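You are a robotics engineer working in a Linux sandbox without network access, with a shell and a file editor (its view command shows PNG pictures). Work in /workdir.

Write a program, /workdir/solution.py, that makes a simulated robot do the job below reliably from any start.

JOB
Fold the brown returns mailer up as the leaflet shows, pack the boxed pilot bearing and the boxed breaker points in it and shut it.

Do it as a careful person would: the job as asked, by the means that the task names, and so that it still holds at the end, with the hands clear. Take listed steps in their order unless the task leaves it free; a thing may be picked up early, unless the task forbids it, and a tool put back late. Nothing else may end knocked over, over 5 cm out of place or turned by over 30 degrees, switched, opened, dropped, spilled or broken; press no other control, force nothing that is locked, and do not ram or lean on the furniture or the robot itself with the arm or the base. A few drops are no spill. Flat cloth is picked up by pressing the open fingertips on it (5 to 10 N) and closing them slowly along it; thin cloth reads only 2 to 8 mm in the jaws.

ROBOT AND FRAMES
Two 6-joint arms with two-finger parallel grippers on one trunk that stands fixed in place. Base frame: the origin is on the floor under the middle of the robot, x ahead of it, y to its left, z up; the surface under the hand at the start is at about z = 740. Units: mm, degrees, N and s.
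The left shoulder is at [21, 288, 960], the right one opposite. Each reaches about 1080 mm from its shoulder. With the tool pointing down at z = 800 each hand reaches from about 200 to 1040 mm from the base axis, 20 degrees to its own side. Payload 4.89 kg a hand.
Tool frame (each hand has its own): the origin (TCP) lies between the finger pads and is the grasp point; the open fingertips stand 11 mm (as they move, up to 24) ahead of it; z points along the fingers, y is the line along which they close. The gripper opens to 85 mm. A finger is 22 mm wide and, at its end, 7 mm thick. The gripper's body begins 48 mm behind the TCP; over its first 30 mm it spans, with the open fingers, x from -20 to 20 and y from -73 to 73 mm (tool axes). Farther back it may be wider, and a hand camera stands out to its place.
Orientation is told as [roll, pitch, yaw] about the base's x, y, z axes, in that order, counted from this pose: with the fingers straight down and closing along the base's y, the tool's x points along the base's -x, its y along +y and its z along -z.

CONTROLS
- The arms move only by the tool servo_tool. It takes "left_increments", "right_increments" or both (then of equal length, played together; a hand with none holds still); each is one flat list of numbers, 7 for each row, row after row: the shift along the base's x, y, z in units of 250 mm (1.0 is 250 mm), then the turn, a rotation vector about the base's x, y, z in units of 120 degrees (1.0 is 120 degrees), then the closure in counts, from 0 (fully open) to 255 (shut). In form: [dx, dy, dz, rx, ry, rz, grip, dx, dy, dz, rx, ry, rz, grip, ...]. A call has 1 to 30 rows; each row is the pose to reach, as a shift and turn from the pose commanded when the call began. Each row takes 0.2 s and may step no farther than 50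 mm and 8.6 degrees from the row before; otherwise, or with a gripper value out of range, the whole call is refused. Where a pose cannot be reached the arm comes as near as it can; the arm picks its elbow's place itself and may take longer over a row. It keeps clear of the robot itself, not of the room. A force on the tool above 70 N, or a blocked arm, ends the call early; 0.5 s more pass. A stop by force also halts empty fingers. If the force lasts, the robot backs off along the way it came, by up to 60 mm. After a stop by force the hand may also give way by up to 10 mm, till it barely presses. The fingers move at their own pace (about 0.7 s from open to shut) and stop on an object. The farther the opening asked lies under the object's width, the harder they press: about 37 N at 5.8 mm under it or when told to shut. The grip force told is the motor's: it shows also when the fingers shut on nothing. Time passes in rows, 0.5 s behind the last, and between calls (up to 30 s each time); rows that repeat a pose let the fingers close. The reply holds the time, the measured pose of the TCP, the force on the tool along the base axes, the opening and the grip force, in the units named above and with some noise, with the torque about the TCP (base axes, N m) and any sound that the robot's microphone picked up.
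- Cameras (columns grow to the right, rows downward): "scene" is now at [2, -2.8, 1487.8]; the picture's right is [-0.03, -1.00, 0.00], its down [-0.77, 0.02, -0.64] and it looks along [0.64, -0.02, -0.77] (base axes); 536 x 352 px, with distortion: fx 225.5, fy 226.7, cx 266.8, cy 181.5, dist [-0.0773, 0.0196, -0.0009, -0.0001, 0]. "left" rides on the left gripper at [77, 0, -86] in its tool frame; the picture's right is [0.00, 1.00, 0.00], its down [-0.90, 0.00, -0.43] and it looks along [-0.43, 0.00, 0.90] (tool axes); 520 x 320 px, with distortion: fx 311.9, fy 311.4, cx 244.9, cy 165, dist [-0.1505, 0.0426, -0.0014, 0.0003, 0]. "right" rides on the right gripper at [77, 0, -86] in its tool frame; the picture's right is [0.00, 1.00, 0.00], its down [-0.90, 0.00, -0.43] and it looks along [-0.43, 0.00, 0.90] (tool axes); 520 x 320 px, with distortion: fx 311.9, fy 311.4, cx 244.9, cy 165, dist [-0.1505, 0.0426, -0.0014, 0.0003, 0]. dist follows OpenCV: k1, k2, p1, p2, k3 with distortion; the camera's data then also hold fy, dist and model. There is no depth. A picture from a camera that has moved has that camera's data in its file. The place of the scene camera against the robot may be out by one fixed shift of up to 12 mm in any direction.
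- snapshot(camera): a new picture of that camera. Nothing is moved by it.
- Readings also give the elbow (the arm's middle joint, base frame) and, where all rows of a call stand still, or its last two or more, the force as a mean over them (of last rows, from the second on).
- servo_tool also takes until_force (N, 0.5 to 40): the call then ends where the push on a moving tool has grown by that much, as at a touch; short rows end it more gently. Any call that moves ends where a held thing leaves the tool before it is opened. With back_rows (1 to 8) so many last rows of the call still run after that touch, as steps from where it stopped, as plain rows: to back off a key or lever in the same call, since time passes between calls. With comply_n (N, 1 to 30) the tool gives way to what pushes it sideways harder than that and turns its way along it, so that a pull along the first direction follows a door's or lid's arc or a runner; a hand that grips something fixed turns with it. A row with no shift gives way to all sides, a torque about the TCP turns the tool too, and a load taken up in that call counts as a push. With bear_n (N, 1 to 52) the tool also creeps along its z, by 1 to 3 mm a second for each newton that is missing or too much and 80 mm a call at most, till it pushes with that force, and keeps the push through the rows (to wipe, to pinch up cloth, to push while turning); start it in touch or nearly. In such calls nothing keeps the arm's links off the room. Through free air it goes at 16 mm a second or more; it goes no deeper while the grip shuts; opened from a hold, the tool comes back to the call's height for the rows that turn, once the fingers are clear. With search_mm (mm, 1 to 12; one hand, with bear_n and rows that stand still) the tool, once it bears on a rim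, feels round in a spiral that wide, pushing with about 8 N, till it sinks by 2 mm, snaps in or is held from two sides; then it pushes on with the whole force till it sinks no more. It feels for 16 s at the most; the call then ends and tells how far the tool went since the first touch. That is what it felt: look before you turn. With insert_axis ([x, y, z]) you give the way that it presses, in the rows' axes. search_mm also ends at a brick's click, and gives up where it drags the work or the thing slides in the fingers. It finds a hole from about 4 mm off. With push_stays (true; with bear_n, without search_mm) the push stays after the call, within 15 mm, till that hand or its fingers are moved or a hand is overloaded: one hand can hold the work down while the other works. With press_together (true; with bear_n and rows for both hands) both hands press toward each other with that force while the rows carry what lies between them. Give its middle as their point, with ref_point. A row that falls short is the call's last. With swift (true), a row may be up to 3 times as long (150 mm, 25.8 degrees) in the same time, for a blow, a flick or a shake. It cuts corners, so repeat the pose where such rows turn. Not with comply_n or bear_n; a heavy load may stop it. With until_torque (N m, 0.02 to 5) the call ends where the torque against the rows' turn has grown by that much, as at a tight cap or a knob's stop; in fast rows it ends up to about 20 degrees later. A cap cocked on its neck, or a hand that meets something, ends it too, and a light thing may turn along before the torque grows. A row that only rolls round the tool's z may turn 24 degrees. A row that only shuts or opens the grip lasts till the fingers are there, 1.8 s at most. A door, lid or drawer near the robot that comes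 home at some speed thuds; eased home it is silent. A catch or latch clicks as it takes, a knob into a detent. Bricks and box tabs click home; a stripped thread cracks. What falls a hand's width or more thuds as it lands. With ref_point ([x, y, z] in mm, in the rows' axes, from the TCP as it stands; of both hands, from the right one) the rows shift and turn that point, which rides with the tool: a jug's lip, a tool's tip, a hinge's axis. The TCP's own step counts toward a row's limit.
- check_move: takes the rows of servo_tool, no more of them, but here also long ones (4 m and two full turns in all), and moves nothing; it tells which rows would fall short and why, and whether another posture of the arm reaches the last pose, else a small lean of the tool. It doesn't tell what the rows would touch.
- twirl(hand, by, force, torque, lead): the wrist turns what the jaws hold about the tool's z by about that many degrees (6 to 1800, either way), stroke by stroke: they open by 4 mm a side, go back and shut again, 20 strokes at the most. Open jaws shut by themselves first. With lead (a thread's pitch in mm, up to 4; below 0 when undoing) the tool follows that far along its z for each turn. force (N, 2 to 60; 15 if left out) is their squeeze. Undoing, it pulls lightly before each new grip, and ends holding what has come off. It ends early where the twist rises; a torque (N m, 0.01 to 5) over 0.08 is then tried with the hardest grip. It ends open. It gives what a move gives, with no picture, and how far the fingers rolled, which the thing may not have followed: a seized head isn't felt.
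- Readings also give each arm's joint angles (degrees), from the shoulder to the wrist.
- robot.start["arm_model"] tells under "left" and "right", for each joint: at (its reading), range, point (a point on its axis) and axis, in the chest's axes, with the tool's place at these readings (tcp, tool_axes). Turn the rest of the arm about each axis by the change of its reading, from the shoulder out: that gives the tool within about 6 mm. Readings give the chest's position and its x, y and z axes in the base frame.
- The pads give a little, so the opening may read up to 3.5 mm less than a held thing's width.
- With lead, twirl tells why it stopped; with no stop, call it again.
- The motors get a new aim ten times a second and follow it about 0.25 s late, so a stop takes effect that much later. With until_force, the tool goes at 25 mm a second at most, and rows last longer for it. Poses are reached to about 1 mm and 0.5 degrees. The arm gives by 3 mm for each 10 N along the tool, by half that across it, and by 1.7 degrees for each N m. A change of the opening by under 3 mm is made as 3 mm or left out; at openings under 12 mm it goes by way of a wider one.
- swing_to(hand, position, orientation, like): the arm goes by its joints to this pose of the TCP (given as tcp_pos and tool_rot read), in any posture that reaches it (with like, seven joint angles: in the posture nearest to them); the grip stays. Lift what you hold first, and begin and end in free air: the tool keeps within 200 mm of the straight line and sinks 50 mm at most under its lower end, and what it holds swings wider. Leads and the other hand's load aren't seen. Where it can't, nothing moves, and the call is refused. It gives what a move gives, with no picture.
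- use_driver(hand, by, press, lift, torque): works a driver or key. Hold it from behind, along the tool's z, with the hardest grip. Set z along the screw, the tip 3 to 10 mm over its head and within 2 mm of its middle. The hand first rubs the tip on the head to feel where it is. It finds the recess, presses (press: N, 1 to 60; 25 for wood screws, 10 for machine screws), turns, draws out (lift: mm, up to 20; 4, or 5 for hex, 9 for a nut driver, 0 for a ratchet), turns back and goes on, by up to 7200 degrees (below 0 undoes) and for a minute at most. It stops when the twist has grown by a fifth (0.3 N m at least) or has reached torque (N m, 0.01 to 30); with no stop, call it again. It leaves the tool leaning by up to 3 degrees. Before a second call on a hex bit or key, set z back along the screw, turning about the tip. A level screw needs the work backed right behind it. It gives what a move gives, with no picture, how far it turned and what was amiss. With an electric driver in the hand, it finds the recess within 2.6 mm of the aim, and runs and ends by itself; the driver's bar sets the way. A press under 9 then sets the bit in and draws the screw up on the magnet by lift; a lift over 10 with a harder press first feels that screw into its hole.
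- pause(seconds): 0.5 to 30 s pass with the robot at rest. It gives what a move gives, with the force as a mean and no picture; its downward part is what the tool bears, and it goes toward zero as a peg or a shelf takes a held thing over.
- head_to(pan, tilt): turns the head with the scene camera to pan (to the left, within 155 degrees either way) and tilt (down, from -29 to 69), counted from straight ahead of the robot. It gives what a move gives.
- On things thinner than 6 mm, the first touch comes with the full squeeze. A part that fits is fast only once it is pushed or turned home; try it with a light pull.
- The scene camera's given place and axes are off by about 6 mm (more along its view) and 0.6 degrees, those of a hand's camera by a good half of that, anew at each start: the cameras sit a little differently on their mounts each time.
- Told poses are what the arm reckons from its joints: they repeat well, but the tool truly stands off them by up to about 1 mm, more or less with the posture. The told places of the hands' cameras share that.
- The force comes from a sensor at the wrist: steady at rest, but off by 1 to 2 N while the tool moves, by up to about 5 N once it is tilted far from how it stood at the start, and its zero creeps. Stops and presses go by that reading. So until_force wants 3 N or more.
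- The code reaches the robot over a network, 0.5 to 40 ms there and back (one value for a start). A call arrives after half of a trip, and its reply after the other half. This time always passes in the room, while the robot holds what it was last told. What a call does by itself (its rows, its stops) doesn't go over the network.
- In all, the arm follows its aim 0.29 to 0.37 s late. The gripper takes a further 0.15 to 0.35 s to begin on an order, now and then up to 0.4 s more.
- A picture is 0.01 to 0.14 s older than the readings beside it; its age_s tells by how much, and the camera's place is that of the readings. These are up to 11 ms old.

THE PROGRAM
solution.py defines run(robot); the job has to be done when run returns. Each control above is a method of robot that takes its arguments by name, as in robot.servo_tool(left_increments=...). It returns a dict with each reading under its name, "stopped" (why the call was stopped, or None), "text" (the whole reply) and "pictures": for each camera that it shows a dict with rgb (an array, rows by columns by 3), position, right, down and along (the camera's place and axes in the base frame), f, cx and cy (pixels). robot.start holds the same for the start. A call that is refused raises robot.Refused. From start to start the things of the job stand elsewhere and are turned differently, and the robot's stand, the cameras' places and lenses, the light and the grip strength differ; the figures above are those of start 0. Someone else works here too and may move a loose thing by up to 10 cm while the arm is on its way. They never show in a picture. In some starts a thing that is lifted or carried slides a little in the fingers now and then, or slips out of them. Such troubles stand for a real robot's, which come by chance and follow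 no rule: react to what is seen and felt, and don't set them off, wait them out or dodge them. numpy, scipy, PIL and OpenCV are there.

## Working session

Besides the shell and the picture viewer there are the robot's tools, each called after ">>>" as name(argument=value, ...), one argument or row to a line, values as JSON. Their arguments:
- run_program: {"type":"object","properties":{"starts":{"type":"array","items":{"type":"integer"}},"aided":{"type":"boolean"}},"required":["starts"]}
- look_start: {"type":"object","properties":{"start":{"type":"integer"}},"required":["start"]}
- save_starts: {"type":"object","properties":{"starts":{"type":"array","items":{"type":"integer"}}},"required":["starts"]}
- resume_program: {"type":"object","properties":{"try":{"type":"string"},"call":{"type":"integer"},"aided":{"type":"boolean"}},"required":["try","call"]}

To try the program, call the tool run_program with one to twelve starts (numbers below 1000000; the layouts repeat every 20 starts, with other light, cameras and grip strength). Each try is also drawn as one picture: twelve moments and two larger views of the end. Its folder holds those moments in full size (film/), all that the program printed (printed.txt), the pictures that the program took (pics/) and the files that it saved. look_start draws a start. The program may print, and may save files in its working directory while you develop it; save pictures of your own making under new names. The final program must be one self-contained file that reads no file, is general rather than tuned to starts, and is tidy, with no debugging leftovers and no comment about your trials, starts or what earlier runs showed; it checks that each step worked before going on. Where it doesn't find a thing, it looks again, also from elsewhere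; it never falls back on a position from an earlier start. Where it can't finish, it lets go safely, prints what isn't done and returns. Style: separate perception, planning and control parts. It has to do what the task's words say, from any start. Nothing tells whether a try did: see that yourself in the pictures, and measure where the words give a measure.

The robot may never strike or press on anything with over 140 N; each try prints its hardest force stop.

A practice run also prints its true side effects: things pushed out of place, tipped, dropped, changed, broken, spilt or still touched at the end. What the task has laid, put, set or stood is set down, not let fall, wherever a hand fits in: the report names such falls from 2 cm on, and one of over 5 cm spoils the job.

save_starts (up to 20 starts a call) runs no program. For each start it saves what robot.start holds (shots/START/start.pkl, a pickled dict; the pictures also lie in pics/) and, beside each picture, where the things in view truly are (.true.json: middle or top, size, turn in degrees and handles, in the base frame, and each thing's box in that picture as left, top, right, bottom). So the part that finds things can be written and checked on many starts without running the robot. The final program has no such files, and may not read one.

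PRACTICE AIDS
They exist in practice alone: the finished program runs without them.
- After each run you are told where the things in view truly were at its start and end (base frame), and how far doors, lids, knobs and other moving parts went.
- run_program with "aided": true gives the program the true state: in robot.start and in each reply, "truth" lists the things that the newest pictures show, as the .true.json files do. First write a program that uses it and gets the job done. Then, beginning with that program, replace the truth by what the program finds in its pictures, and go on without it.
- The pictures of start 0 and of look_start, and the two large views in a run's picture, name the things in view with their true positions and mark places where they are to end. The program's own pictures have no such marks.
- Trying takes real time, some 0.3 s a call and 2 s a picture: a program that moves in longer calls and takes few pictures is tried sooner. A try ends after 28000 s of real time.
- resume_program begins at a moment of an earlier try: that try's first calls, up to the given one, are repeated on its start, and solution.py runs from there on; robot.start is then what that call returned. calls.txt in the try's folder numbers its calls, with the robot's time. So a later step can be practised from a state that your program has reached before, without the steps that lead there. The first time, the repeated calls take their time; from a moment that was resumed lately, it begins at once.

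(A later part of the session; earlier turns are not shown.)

```bash
cd /workdir && wc -l src/*.py dev/*.py && cat src/a_geom.py
```

```text
   274 src/a_geom.py
   347 src/b_see.py
   329 src/c_plan.py
   116 src/d_control.py
   470 src/e_job.py
    17 dev/build.py
     7 dev/c1.py
     9 dev/c2.py
     9 dev/c3.py
    13 dev/c4.py
    13 dev/c5.py
    22 dev/col.py
    56 dev/devlib.py
    53 dev/dry.py
    24 dev/e1.py
    37 dev/e2.py
    13 dev/e3.py
    28 dev/e4.py
    11 dev/e5.py
    21 dev/e6.py
    25 dev/e7.py
    15 dev/e8.py
    57 dev/lib0.py
    24 dev/lib1.py
   109 dev/model.py
    10 dev/p0.py
    24 dev/t1.py
    18 dev/t2.py
    17 dev/t3.py
    29 dev/vis.py
    12 dev/x1.py
  2209 total
"""Folds the returns mailer, packs the two boxed parts into it and shuts it."""
import re
from dataclasses import dataclass, field, replace
from functools import cached_property
from itertools import product

import cv2
import numpy as np
from scipy import ndimage
from scipy.optimize import least_squares
from scipy.spatial import KDTree
from scipy.spatial.transform import Rotation

# ======================================================================================
# Geometry (mm and degrees)
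# ======================================================================================


def vec(*values):
    return np.array(values, float)


EX, EY, EZ = vec(1, 0, 0), vec(0, 1, 0), vec(0, 0, 1)
TOOL_DOWN = np.diag([-1.0, 1.0, -1.0])
SIDES = {"left": 1, "right": -1}
OTHER = {"left": "right", "right": "left"}
TABLE = 740.0


def unit(v):
    return v / np.linalg.norm(v)


def sind(angle):
    return np.sin(np.radians(angle))


def cosd(angle):
    return np.cos(np.radians(angle))


def wrap(angle, period=360.0):
    return (angle + period / 2) % period - period / 2


def turn(axis, angle):
    return Rotation.from_rotvec(unit(np.asarray(axis, float)) * np.radians(angle)).as_matrix()


def ramp(value, start, end):
    """0 up to `start`, 1 from `end` on, linear between."""
    return float(np.clip((value - start) / (end - start), 0.0, 1.0))


def sweep(start, end, step):
    """Values from just after `start` up to `end`, at most `step` apart."""
    count = max(1, int(np.ceil(abs(end - start) / step)))
    return np.linspace(start, end, count + 1)[1:]


@dataclass(frozen=True)
class Frame:
    """A place and a set of axes (the columns of `axes`) in the base frame."""

    origin: np.ndarray
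    axes: np.ndarray

    @staticmethod
    def flat(x, y, z, yaw):
        return Frame(vec(x, y, z), turn(EZ, yaw))

    @property
    def yaw(self):
        return float(np.degrees(np.arctan2(self.axes[1, 0], self.axes[0, 0])))

    def at(self, *point):
        return self.origin + self.axes @ vec(*point)

    def place(self, points):
        return self.origin + np.asarray(points, float) @ self.axes.T

    def local(self, points):
        return (np.asarray(points, float) - self.origin) @ self.axes

    def near(self, other, distance, angle, period=360.0):
        close = np.linalg.norm((self.origin - other.origin)[:2]) < distance
        return close and abs(wrap(self.yaw - other.yaw, period)) < angle

    def child(self, origin, axes):
        return Frame(self.place(origin), self.axes @ axes)


@dataclass(frozen=True)
class Pose:
    """A tool pose with the opening of the jaws."""

    position: np.ndarray
    axes: np.ndarray
    opening: float

    def moved(self, shift):
        return replace(self, position=self.position + shift)

    def backed(self, distance):
        return self.moved(-distance * self.axes[:, 2])

    def opened(self, opening):
        return replace(self, opening=opening)


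def tool_axes(pointing, camera_side):
    """Tool axes with the fingers along `pointing` and the camera toward `camera_side`."""
    z = unit(pointing)
    x = unit(camera_side - z * (camera_side @ z))
    return np.column_stack([x, np.cross(z, x), z])


def tip_length(opening):
    """How far the fingertips stand ahead of the TCP: the fingers swing on links."""
    return float(np.sqrt(57.5**2 - (opening / 2 - 5.7) ** 2) - 33.1)


def tip_pose(point, axes, opening, x=0.0, y=0.0):
    """The pose that puts the spot (x, y) of the fingertips' plane at `point`."""
    return Pose(point - axes @ vec(x, y, tip_length(opening)), axes, opening)


# --------------------------------------------------------------------------------------
# The mailer as a tree of hinged panels.  Mailer frame: origin on the table under the
# middle of the floor, X toward the lid, Y to the left.  Panel frame: origin on its
# crease, x from the crease to the free edge, z out of the face that ends up inside.
# --------------------------------------------------------------------------------------

CARD = 3.0
HALF_DEPTH = 51.5
HALF_WIDTH = 88.3
WALL = 63.0
WALL_HALF = 84.9
WALL_TOP = 6.8
INNER_WALL = 60.0
EAR = 45.0
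LID = 99.1
LID_HALF = 77.0
WING = 52.5
TUCK = 56.7


@dataclass(frozen=True)
class Panel:
    parent: str
    hinge: tuple
    heading: float
    outline: np.ndarray


def both_halves(half):
    """The outline whose half at y >= 0 is given, from the crease outward."""
    half = np.array(half, float)
    return np.vstack([half * [1, -1], half[::-1]])


def rounded(centre, radius, start, end, count=5):
    return [(centre[0] + radius * cosd(a), centre[1] + radius * sind(a)) for a in np.linspace(start, end, count)]


def build_panels():
    def flipped(points, sign):
        points = np.array(points, float) * [1, -sign]
        return points if sign < 0 else points[::-1]

    ear = [(0, 1.8), (41, 1.8), (EAR, 5.8), (EAR, 45), (21, 59), (0, 60.5)]
    wing = [(0, 1.8), (8, 2.8), (17, 6.3), (26, 12.3), (35, 20.3), (44, 31.3), (52, 43.3), (WING, 72.3), (0, 90.8)]
    notch = rounded((WALL, 0), 10, 90, 170)
    tuck = [(0, 72)] + rounded((TUCK - 20, 52), 20, 90, 0)
    panels = {
        "floor": Panel("", (0, 0), 0, both_halves([(-HALF_DEPTH, HALF_WIDTH), (HALF_DEPTH, HALF_WIDTH)])),
        "front": Panel("floor", (-HALF_DEPTH, 0), 180, both_halves([(0, WALL_HALF), (WALL, WALL_HALF)] + notch)),
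        "back": Panel("floor", (HALF_DEPTH, 0), 0, both_halves([(0, WALL_HALF), (WALL, WALL_HALF)])),
        "lid": Panel("back", (WALL, 0), 0, both_halves([(0, LID_HALF), (LID, LID_HALF)])),
        "tuck": Panel("lid", (LID, 0), 0, both_halves(tuck)),
    }
    for side, s in SIDES.items():
        panels[side + " front ear"] = Panel("front", (0, -s * WALL_HALF), -s * 90, flipped(ear, -s))
        panels[side + " back ear"] = Panel("back", (0, s * WALL_HALF), s * 90, flipped(ear, s))
        panels[side + " wing"] = Panel("lid", (0, s * LID_HALF), s * 90, flipped(wing, s))
        panels[side + " outer"] = Panel(
            "floor", (0, s * HALF_WIDTH), s * 90, both_halves([(0, HALF_DEPTH), (WALL, HALF_DEPTH)])
        )
        panels[side + " top"] = Panel(side + " outer", (WALL, 0), 0, both_halves([(0, 47.5), (WALL_TOP, 47.5)]))
        panels[side + " inner"] = Panel(side + " top", (WALL_TOP, 0), 0, both_halves([(0, 47.3), (INNER_WALL, 44.5)]))
    return panels


PANELS = build_panels()
SLABS = {name: np.vstack([np.insert(p.outline, 2, z * CARD, axis=1) for z in (-0.5, 0.5)]) for name, p in PANELS.items()}


@dataclass(frozen=True)
class Mailer:
    """Where the mailer lies and how far each crease is folded."""

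    frame: Frame
    angles: dict = field(default_factory=dict)

    def angle(self, name):
        return self.angles.get(name, 0.0)

    def folded(self, changes):
        return Mailer(self.frame, {**self.angles, **changes})

    def placed(self, x, y, yaw):
        return Mailer(Frame.flat(x, y, TABLE, yaw), self.angles)

    def panel(self, name):
        part = PANELS[name]
        if not part.parent:
            return self.frame.child(vec(0, 0, CARD / 2), np.eye(3))
        c, s = cosd(part.heading), sind(part.heading)
        ca, sa = cosd(self.angle(name)), sind(self.angle(name))
        axes = np.array([[c * ca, -s, -c * sa], [s * ca, c, -s * sa], [sa, 0.0, ca]])
        return self.panel(part.parent).child(vec(*part.hinge, 0), axes)


def rest_angle(folded_to):
    """Where a crease comes to rest after it has been folded so far."""
    return max(0.0, 0.6 * (folded_to - 15.0))


# --------------------------------------------------------------------------------------
# The parts and the table
# --------------------------------------------------------------------------------------


@dataclass(frozen=True)
class Part:
    """A boxed part: its colour and its sizes (length, width, height) on each face."""

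    name: str
    colour: str
    stances: tuple


BEARING = Part("boxed pilot bearing", "blue", ((52, 52, 19), (52, 19, 52)))
POINTS = Part("boxed breaker points", "yellow", ((56, 36, 18), (56, 18, 36), (36, 18, 56)))
PARTS = (POINTS, BEARING)


@dataclass(frozen=True)
class Box:
    """A block about the origin of `frame`."""

    frame: Frame
    size: tuple

    @property
    def corners(self):
        return self.frame.place(np.array(list(product((-0.5, 0.5), repeat=3))) * self.size)


CELL = 5.0
GRID = np.stack(np.meshgrid(np.arange(250, 1150, CELL), np.arange(-650, 651, CELL), TABLE, indexing="ij"), -1)[:, :, 0]


def grid_cell(points):
    return np.clip(np.rint((points - GRID[0, 0])[..., :2] / CELL).astype(int), 0, np.array(GRID.shape[:2]) - 1)


@dataclass(frozen=True)
class Table:
    """The table's front edge, where the leaflet begins, and each grid cell's distance from all that is not table."""

    front: float
    back: float
    room: np.ndarray
```

```bash
cd /workdir && cat src/c_plan.py src/d_control.py
```

```text
from a_geom import *  # dev
# ======================================================================================
# Planning: tool paths from the mailer's geometry
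# ======================================================================================

SHUT = 0.0
PAD_HALF = 11.0
PAD_THICK = 7.0
LIFT_OPENING = 60.0
ITEM_TIP_HEIGHT = 5.5
CAMERA_PLACE = vec(77, 0, -86)
CAMERA_TILT = 25.5


def view_pose(target, out, tilt, distance):
    """The open hand with its camera `distance` from the target, `tilt` off the vertical toward `out`."""
    axes = tool_axes(-EZ * cosd(tilt - CAMERA_TILT) - out * sind(tilt - CAMERA_TILT), out)
    return Pose(target + distance * (EZ * cosd(tilt) + out * sind(tilt)) - axes @ CAMERA_PLACE, axes, 85.0)


def survey_poses(mailer, hand):
    """Two views of the flat mailer, a quarter turn apart, from which a camera's mount can be told."""
    middle, out = mailer.frame.at(70, 0, 0), SIDES[hand] * EY
    return view_pose(middle + 140 * out, -EX, 25, 340), view_pose(middle * [1, 0.5, 1] + 40 * out, out, 33, 470)


def watch_pose(mailer, hand):
    """Clear of the mailer in any state, and looking at it from the hand's own front corner."""
    out = mailer.frame.axes @ vec(-cosd(55), SIDES[hand] * sind(55), 0)
    return view_pose(mailer.frame.at(10, SIDES[hand] * 15, 40), out, 42, 400)


# --------------------------------------------------------------------------------------
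# Room on the table
# --------------------------------------------------------------------------------------


def stations(table):
    """How far ahead the mailer is to lie while flat, while its back wall is raised, and from then on."""
    flat = min(table.back - 285, max(560, table.front + 135))
    return flat, min(flat, max(540, table.front + 45)), max(570, table.front + 70)


def drag_path(mailer, x):
    """Places that take the flat mailer to the middle and turn it straight where it is farthest from the leaflet."""
    (x0, y0, _), yaw = mailer.frame.origin, mailer.frame.yaw
    shares = np.linspace(0, 1, 13)[1:]
    legs = [(ramp(s, 0, 0.6), ramp(s, 0.3, 1)) if x < x0 else (ramp(s, 0.3, 1), ramp(s, 0, 0.6)) for s in shares]
    return [mailer.placed(x0 + (x - x0) * shift, y0 * (1 - shift), yaw * (1 - swing)) for shift, swing in legs]


def work_area(mailer, table):
    """For each grid cell, its distance from all that the mailer and the low hands will sweep over."""
    flat, near, work = stations(table)
    places = [mailer, *drag_path(mailer, flat), mailer.placed(near, 0, 0)]
    shapes = [m.panel(name).place(slab) for m in places for name, slab in SLABS.items()]
    shapes += [Box(Frame.flat(x, 0, TABLE, 0), size).corners for x, size in ((work, (90, 740, 1)), (work + 50, (400, 480, 1)))]
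    free = np.ones(GRID.shape[:2], np.uint8)
    for corners in shapes:
        cv2.fillConvexPoly(free, cv2.convexHull(grid_cell(corners)[:, ::-1].astype(np.int32)), 0)
    return ndimage.distance_transform_edt(free) * CELL


def parking_spot(box, area, table, others):
    """The nearest free spot on the part's own side that lies well outside the work area."""
    good = (area > 60) & (table.room > 70) & (GRID[..., 0] < 800) & (GRID[..., 1] * box.frame.origin[1] > 0)
    for other in others:
        good &= np.linalg.norm(GRID - other.frame.origin, axis=-1) > 110
    spots = GRID[good]
    return spots[np.linalg.norm(spots - box.frame.origin, axis=1).argmin()] if len(spots) else None


# --------------------------------------------------------------------------------------
# Poses on the mailer
# --------------------------------------------------------------------------------------


def drag_pose(mailer, hand):
    """The shut fingertips on the flat floor, the hand leaning to its own side however the mailer is turned."""
    away = SIDES[hand] * EY
    axes = tool_axes(-EZ * cosd(22) - away * sind(22), away)
    return tip_pose(mailer.frame.at(0, SIDES[hand] * 66, CARD), axes, SHUT, x=PAD_HALF)


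def grip_pose(panel, point, slant, opening, camera_side):
    """Jaws astride a panel with the fingertips at `point` of it (once they are shut).

    The fingers come from the panel's free edge, slanted toward its +y by `slant`;
    the camera lies on the side of the panel's y that `camera_side` (+1 or -1) gives.
    """
    outward = panel.axes @ vec(cosd(slant), sind(slant), 0)
    across = panel.axes @ vec(-sind(slant), cosd(slant), 0)
    axes = tool_axes(-outward, camera_side * across)
    return tip_pose(panel.at(*point, 0), axes, SHUT).opened(opening)


def edge_pose(mailer, name, point, angle, camera_side):
    """The far pad of the open jaws against the edge of a flap that is raised by `angle`."""
    outward, along, up = mailer.folded({name: 0.0}).panel(name).axes.T
    lean = 4.0 + 0.5 * angle
    axes = tool_axes(-up * cosd(lean) - outward * sind(lean), camera_side * along)
    far = np.sign(axes[:, 1] @ outward) * LIFT_OPENING / 2
    return tip_pose(mailer.folded({name: angle}).panel(name).at(*point, -CARD / 2), axes, LIFT_OPENING, y=far)


@dataclass(frozen=True)
class EdgeLift:
    """Raising a flat flap by the friction of one pad on its edge."""

    beside: Pose
    bite: list
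    lift: list
    release: list


def edge_lift(mailer, name, length, along, camera_side, top, bite):
    def pose(radius, angle):
        return edge_pose(mailer, name, (radius, along), angle, camera_side)

    rest = rest_angle(top)
    return EdgeLift(
        beside=pose(length + 9, 0).moved(-1.0 * EZ),
        bite=[pose(length - bite, 0).moved(-0.5 * EZ)],
        lift=[pose(length - bite, angle) for angle in sweep(0, top, 5)],
        release=[pose(length - bite * ramp(a, rest, top), a) for a in sweep(top, rest, 8)] + [pose(length + 8, rest)],
    )


def pin_pose(mailer, hand, point):
    """Open fingers on the flat card, one behind the other, the hand leaning to its own side."""
    away = SIDES[hand] * mailer.frame.axes[:, 1]
    axes = tool_axes(-EZ * cosd(22) - away * sind(22), away)
    return tip_pose(mailer.frame.at(*point, CARD), axes, 85.0, x=PAD_HALF)


def front_grip(mailer, hand, angle, opening=SHUT, slant=25.0):
    s = SIDES[hand]
    return grip_pose(mailer.folded({"front": angle}).panel("front"), (36, -s * 32), -s * slant, opening, -s)


def back_ear_grip(mailer, hand, wall, ear, opening=SHUT):
    s = SIDES[hand]
    panel = mailer.folded({"back": wall, hand + " back ear": ear}).panel(hand + " back ear")
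    return grip_pose(panel, (22, -s * 32), -s * 52, opening, s)


def overfold_grip(mailer, hand, wall):
    """The ear grip while the back wall is folded past upright; near the floor the ear bends backward."""
    return back_ear_grip(mailer, hand, wall, -np.interp(wall, (135, 143.5, 148.5, 155, 160, 170), (0, 13, 24, 34, 41, 56)))


def side_axes(mailer, side, lean, swing=0.0):
    """The hand leaning out to one side and swung toward the lid, its camera toward the front."""
    forward, left, up = mailer.frame.axes.T
    away = SIDES[side] * left * cosd(swing) + forward * sind(swing)
    return tool_axes(-up * cosd(lean) - away * sind(lean), -forward)


def touch_pose(point, normal, axes):
    """The shut fingertips, in line with `point`, just touching a face that looks along `normal`."""
    reach = PAD_HALF * abs(axes[:, 0] @ normal) + PAD_THICK * abs(axes[:, 1] @ normal)
    return tip_pose(point + reach * normal, axes, SHUT)


def ear_pose(mailer, side, wall, angle):
    """The shut fingertips low on the outer face of an ear that is folded by `angle`."""
    end = 1 if wall == "back" else -1
    name = f"{side} {wall} ear"
    panel = mailer.folded({name: angle}).panel(name)
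    point = panel.at(32, -SIDES[side] * end * 12, -CARD / 2)
    point[2] = max(point[2], mailer.frame.origin[2] + 15)
    lean = np.interp(angle, (40, 130), (55, 40))
    swing = end * np.interp(angle, (-40, 30, 130), (30, 5, -18))
    return touch_pose(point, -panel.axes[:, 2], side_axes(mailer, side, lean, swing))


def ear_push(mailer, side, wall):
    """Poses that come down behind an ear, fold it nearly flat and leave it."""
    push = [ear_pose(mailer, side, wall, a) for a in np.linspace(-48 if wall == "back" else -20, 172, 18)]
    leave = [ear_pose(mailer, side, wall, a) for a in np.linspace(150, 62, 5)]
    return [push[0].backed(60)] + push, leave + [leave[-1].backed(60)]


def wall_nudge(mailer, side):
    """Poses that set the back wall upright from behind."""
    axes = side_axes(mailer, side, 60, 30)

    def pose(angle):
        panel = mailer.folded({"back": angle}).panel("back")
        return touch_pose(panel.at(42, SIDES[side] * 68, -CARD / 2), -panel.axes[:, 2], axes)

    return [pose(55).backed(70), pose(55), pose(97), pose(75), pose(75).backed(70)]


def side_pose(mailer, side, y, z, lean, opening=SHUT):
    """The tip of the inner finger at (y, z) from a side wall's crease; the jaws close across that wall."""
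    s = SIDES[side]
    axes = side_axes(mailer, side, lean)
    return tip_pose(mailer.frame.at(0, s * (HALF_WIDTH + y), z), axes, opening, y=-s * opening / 2)


def tipped(mailer, side, angle):
    """The mailer rolled about the far edge of its floor, so that `side` comes off the table."""
    frame, s = mailer.frame, SIDES[side]
    edge, roll = frame.at(0, -s * HALF_WIDTH, 0), turn(frame.axes[:, 0], s * angle)
    return Mailer(Frame(edge + roll @ (frame.origin - edge), roll @ frame.axes), mailer.angles)


@dataclass(frozen=True)
class SideRoll:
    """Raising a side flap, rolling it over the ears and squeezing it into a double wall."""

    beside: list
    under: list
    start: list
    over: list
    astride: list
    squeeze: list
    leave: list


def side_roll(mailer, side):
    def pose(y, z, lean=0.0, opening=SHUT):
        return side_pose(mailer, side, y, z, lean, opening)

    def raising(angle):
        lean = np.interp(angle, (20, 90), (50, 25))
        return pose(112 * cosd(angle) + 8 * sind(angle), 1.5 + 112 * sind(angle) - 8 * cosd(angle), lean)

    def bending(angle):
        lean = np.interp(angle, (0, 75), (25, 0))
        return pose(-3 - 38 * sind(angle) + 8 * cosd(angle), 64.5 + 38 * cosd(angle) + 8 * sind(angle), lean)

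    astride = [(-36, 76, 10, 66), (-36, 70, 20, 60), (-36, 66, 20, 50), (-36, 50, 12, 44), (-34, 32, 0, 38)]
    astride += [(-25.5, 32, 0, 28), (-25.5, 13, 0, 28)]
    return SideRoll(
        beside=[pose(170, 80, 50), pose(150, 9, 50)],
        under=[pose(112, 9, 50)],
        start=[raising(25)],
        over=[raising(a) for a in sweep(25, 90, 7)] + [bending(a) for a in sweep(0, 75, 10)],
        astride=[pose(-36, 80, 0, w) for w in (*sweep(0, 66, 8), 66, 66)] + [pose(*values) for values in astride],
        squeeze=[pose(2.0 - w, 13, 0, w) for w in (24, 20, 16, 12)] + [pose(-8.4, 13, 0, 10).opened(SHUT)],
        leave=[pose(-15.4, 13, 0, 24)] * 3 + [pose(-15.4, 84, 0, 24)],
    )


def rim_pose(mailer, side, along=0.0):
    """The shut fingertips on top of a double wall."""
    return side_pose(mailer, side, -WALL_TOP / 2, WALL + CARD, 0).moved(along * mailer.frame.axes[:, 0])


def side_grip(mailer, hand, opening=SHUT):
    """Jaws astride the hand's own double wall, leaning to the front, clear of the wing."""
    forward, _, up = mailer.frame.axes.T
    axes = tool_axes(-up * cosd(25) + forward * sind(25), -forward)
    return tip_pose(mailer.frame.at(-14, SIDES[hand] * (HALF_WIDTH - WALL_TOP / 2), 43), axes, 10.0).opened(opening)


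def tuck_grip(mailer, hand, lid, tuck, opening=SHUT):
    """Jaws on the tuck flap, from its free edge."""
    return grip_pose(mailer.folded({"lid": lid, "tuck": tuck}).panel("tuck"), (24, 0), 0, opening, SIDES[hand])


def wing_pose(mailer, side, angle):
    """The shut fingertips on the outer face of a wing that is folded by `angle`."""
    name = side + " wing"
    panel = mailer.folded({name: angle}).panel(name)
    swing = np.interp(angle, (-30, 30, 130), (25, 0, -26))
    return touch_pose(panel.at(38, -SIDES[side] * 58, -CARD / 2), -panel.axes[:, 2], side_axes(mailer, side, 58, swing))


def wing_push(mailer, side, top=180.0):
    """Poses that come in behind a wing, fold it flat onto the lid and leave it."""
    push = [wing_pose(mailer, side, a) for a in np.linspace(-25, top, 18)]
    leave = [wing_pose(mailer, side, a) for a in np.linspace(160, 66, 5)]
    return [push[0].backed(50)] + push, leave + [leave[-1].backed(50)]


def ridge_pose(mailer, hand, lid, tuck, lean, opening, reach=None):
    """Open jaws over the ridge between lid and tuck flap, leaning to the front by `lean`.

    The rear fingertip lies on the lid, `reach` from the ridge, or else where the other one meets the flap.
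    """
    forward, left, up = mailer.frame.axes.T
    axes = tool_axes(-up * cosd(lean) + forward * sind(lean), SIDES[hand] * left)
    rear, front = lid - lean, lean + 180.0 - lid - tuck
    if reach is None:
        across = opening - CARD / 2 * (1 / cosd(rear) + 1 / cosd(front))
        reach = across / (sind(rear) / cosd(rear) + sind(front) / cosd(front)) / cosd(rear)
    panel = mailer.folded({"back": 90.0, "lid": lid}).panel("lid")
    return tip_pose(panel.at(LID - reach, 0, -CARD / 2), axes, opening, y=np.sign(axes[:, 1] @ forward) * opening / 2)


def rim_pin(mailer, hand):
    """The shut fingertips on the outer edge of the hand's own double wall, leaning out of the lid's way."""
    s = SIDES[hand]
    _, left, up = mailer.frame.axes.T
    axes = tool_axes(-up * cosd(28) - s * left * sind(28), s * left)
    return tip_pose(mailer.frame.at(-10, s * (HALF_WIDTH + CARD / 2), WALL + CARD), axes, SHUT, x=-4.0)


def lid_path(mailer, hand):
    """Poses that take the ridge between the jaws, steer the tuck flap behind the front wall and press the lid home."""
    course = [(-14, 58, -30, 85, 25), (15, 58, -30, 85, 25), (32, 58, -30, 85, 25), (34, 58, -22, 70), (40, 76, -10, 62)]
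    course += [(46, 96, 4, 57), (51, 107, 13, 50), (58, 108, 20, 44), (68, 106, 27, 38), (72, 100, 24, 60, 28)]
    course += [(80, 95, 12, 60, 28), (88, 90, 5, 60, 28), (93, 90, 5, 60, 28), (96, 90, 5, 60, 28)]
    return [ridge_pose(mailer, hand, *values) for values in course]


# --------------------------------------------------------------------------------------
# Poses on the parts
# --------------------------------------------------------------------------------------


def part_grip(box, hand):
    """Open jaws astride a part's width, the camera as nearly toward the robot as its shape allows."""
    length, width, _ = box.size
    best = 180 - SIDES[hand] * 15
    heading = best + wrap(box.frame.yaw - best, 90 if length == width else 180)
    axes = tool_axes(-EZ, vec(cosd(heading), sind(heading), 0))
    return tip_pose(vec(*box.frame.origin[:2], TABLE + ITEM_TIP_HEIGHT), axes, width).opened(min(width + 30, 85.0))


def part_rest(mailer, side, width):
    """A held part on its lower edge in the half of the box across from `side`, to which the hand leans."""
    s = SIDES[side]
    offset, tilt = np.interp(width, (36, 52), (40, 26)), np.interp(width, (36, 52), (20, 14))
    edge = mailer.frame.at(0, -s * (offset - width / 2), CARD)
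    return tip_pose(edge, side_axes(mailer, side, tilt), width, y=s * width / 2).backed(ITEM_TIP_HEIGHT).opened(SHUT)
from a_geom import *  # dev
# ======================================================================================
# Control: the two hands
# ======================================================================================


class Trouble(Exception):
    """A step did not go as planned."""


def blend(a, b, share):
    rotation = Rotation.from_matrix(b.axes @ a.axes.T).as_rotvec()
    return Pose(
        a.position + (b.position - a.position) * share,
        Rotation.from_rotvec(rotation * share).as_matrix() @ a.axes,
        a.opening + (b.opening - a.opening) * share,
    )


def turn_between(a, b):
    return float(np.degrees(Rotation.from_matrix(b.axes @ a.axes.T).magnitude()))


class Hands:
    """Plays tool paths.  `pose` is where each hand is meant to be, `aim` what the robot was last told."""

    ROWS_PER_CALL = 30

    def __init__(self, robot):
        self.robot = robot
        self.reading = robot.start
        self.pose = {hand: self.measured(hand) for hand in SIDES}
        self.aim = dict(self.pose)
        self.clicks = 0

    def measured(self, hand):
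        axes = Rotation.from_euler("xyz", self.reading[hand + "_tool_rot"], degrees=True).as_matrix() @ TOOL_DOWN
        return Pose(vec(*self.reading[hand + "_tcp_pos"]), axes, min(85.0, self.width(hand)))

    def width(self, hand):
        return float(self.reading[hand + "_grip_width"])

    def force(self, hand):
        return vec(*self.reading[hand + "_wrist_force"])

    def move(self, paths, step=45.0, twist=8.0, settle=0, **options):
        """Take each hand through its poses, in step with the other; False if a touch ended the move."""
        rows = self._rows(paths, step, twist)
        rows += rows[-1:] * settle
        interruptions = 0
        while rows:
            batch = rows[: self.ROWS_PER_CALL]
            stopped = self._play(batch, options)
            if not stopped:
                rows = rows[len(batch) :]
            elif "left the tool" in stopped and interruptions < 4:
                # Flaps that spring about between the jaws count as lost; real losses show in the checks.
                interruptions += 1
                done = int(re.search(r"row (\d+)", stopped).group(1)) - 1
                rest = rows[max(done, 0) :]
                rows = self._rows({hand: [row[hand] for row in rest] for hand in paths}, step, twist)
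            elif "until_force" in options:
                return False
            else:
                raise Trouble(f"a move was cut short ({stopped})")
        return True

    def _rows(self, paths, step, twist):
        rows, last = [], {hand: self.pose[hand] for hand in paths}
        for index in range(max(len(path) for path in paths.values())):
            goal = {hand: path[min(index, len(path) - 1)] for hand, path in paths.items()}
            need = max(
                max(np.linalg.norm(goal[h].position - last[h].position) / step, turn_between(last[h], goal[h]) / twist)
                for h in paths
            )
            count = max(1, int(np.ceil(need)))
            rows += [{h: blend(last[h], goal[h], (k + 1) / count) for h in paths} for k in range(count)]
            last = goal
        return rows

    def _play(self, rows, options):
        moving = list(rows[0])
        held = {hand: self.pose[hand] for hand in SIDES if hand not in moving and self.aim[hand] is not self.pose[hand]}
        rows = [{**held, **row} for row in rows]
        increments = {hand + "_increments": self._increments(hand, [row[hand] for row in rows]) for hand in rows[0]}
        self.reading = self.robot.servo_tool(**increments, **options)
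        self.pose.update(rows[-1])
        self.aim.update(rows[-1])
        self.clicks += "click" in str(self.reading.get("heard"))
        stopped = self.reading["stopped"]
        astray = [h for h in moving if np.linalg.norm(self.measured(h).position - self.pose[h].position) > 20]
        if stopped or astray or "short" in self.reading["text"]: log("  !!", stopped, astray, [l for l in self.reading["text"].split("\n") if "short" in l])  # dev
        heard(self.reading)  # dev
        for hand in SIDES if stopped else astray:
            self.aim[hand] = self.measured(hand).opened(self.pose[hand].opening)
            if hand in moving:
                self.pose[hand] = self.aim[hand]
        return stopped or ("pose not reached" if astray else None)

    def _increments(self, hand, poses):
        start, numbers = self.aim[hand], []
        for pose in poses:
            rotation = Rotation.from_matrix(pose.axes @ start.axes.T).as_rotvec(degrees=True)
            closure = int(round(np.clip(255 * (1 - pose.opening / 85.0), 0, 255)))
            numbers += [*map(float, (pose.position - start.position) / 250), *map(float, rotation / 120), closure]
        return numbers

    def go(self, hand, *poses, **options):
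        return self.move({hand: list(poses)}, **options)

    def jaws(self, opening, *hands):
        self.move({hand: [self.pose[hand].opened(opening)] for hand in hands}, settle=1)

    def touch(self, hand, shift, force=4.0):
        """Shift the hand until it meets something; True if it did."""
        return not self.go(hand, self.pose[hand].moved(shift), step=3.0, until_force=force)
```

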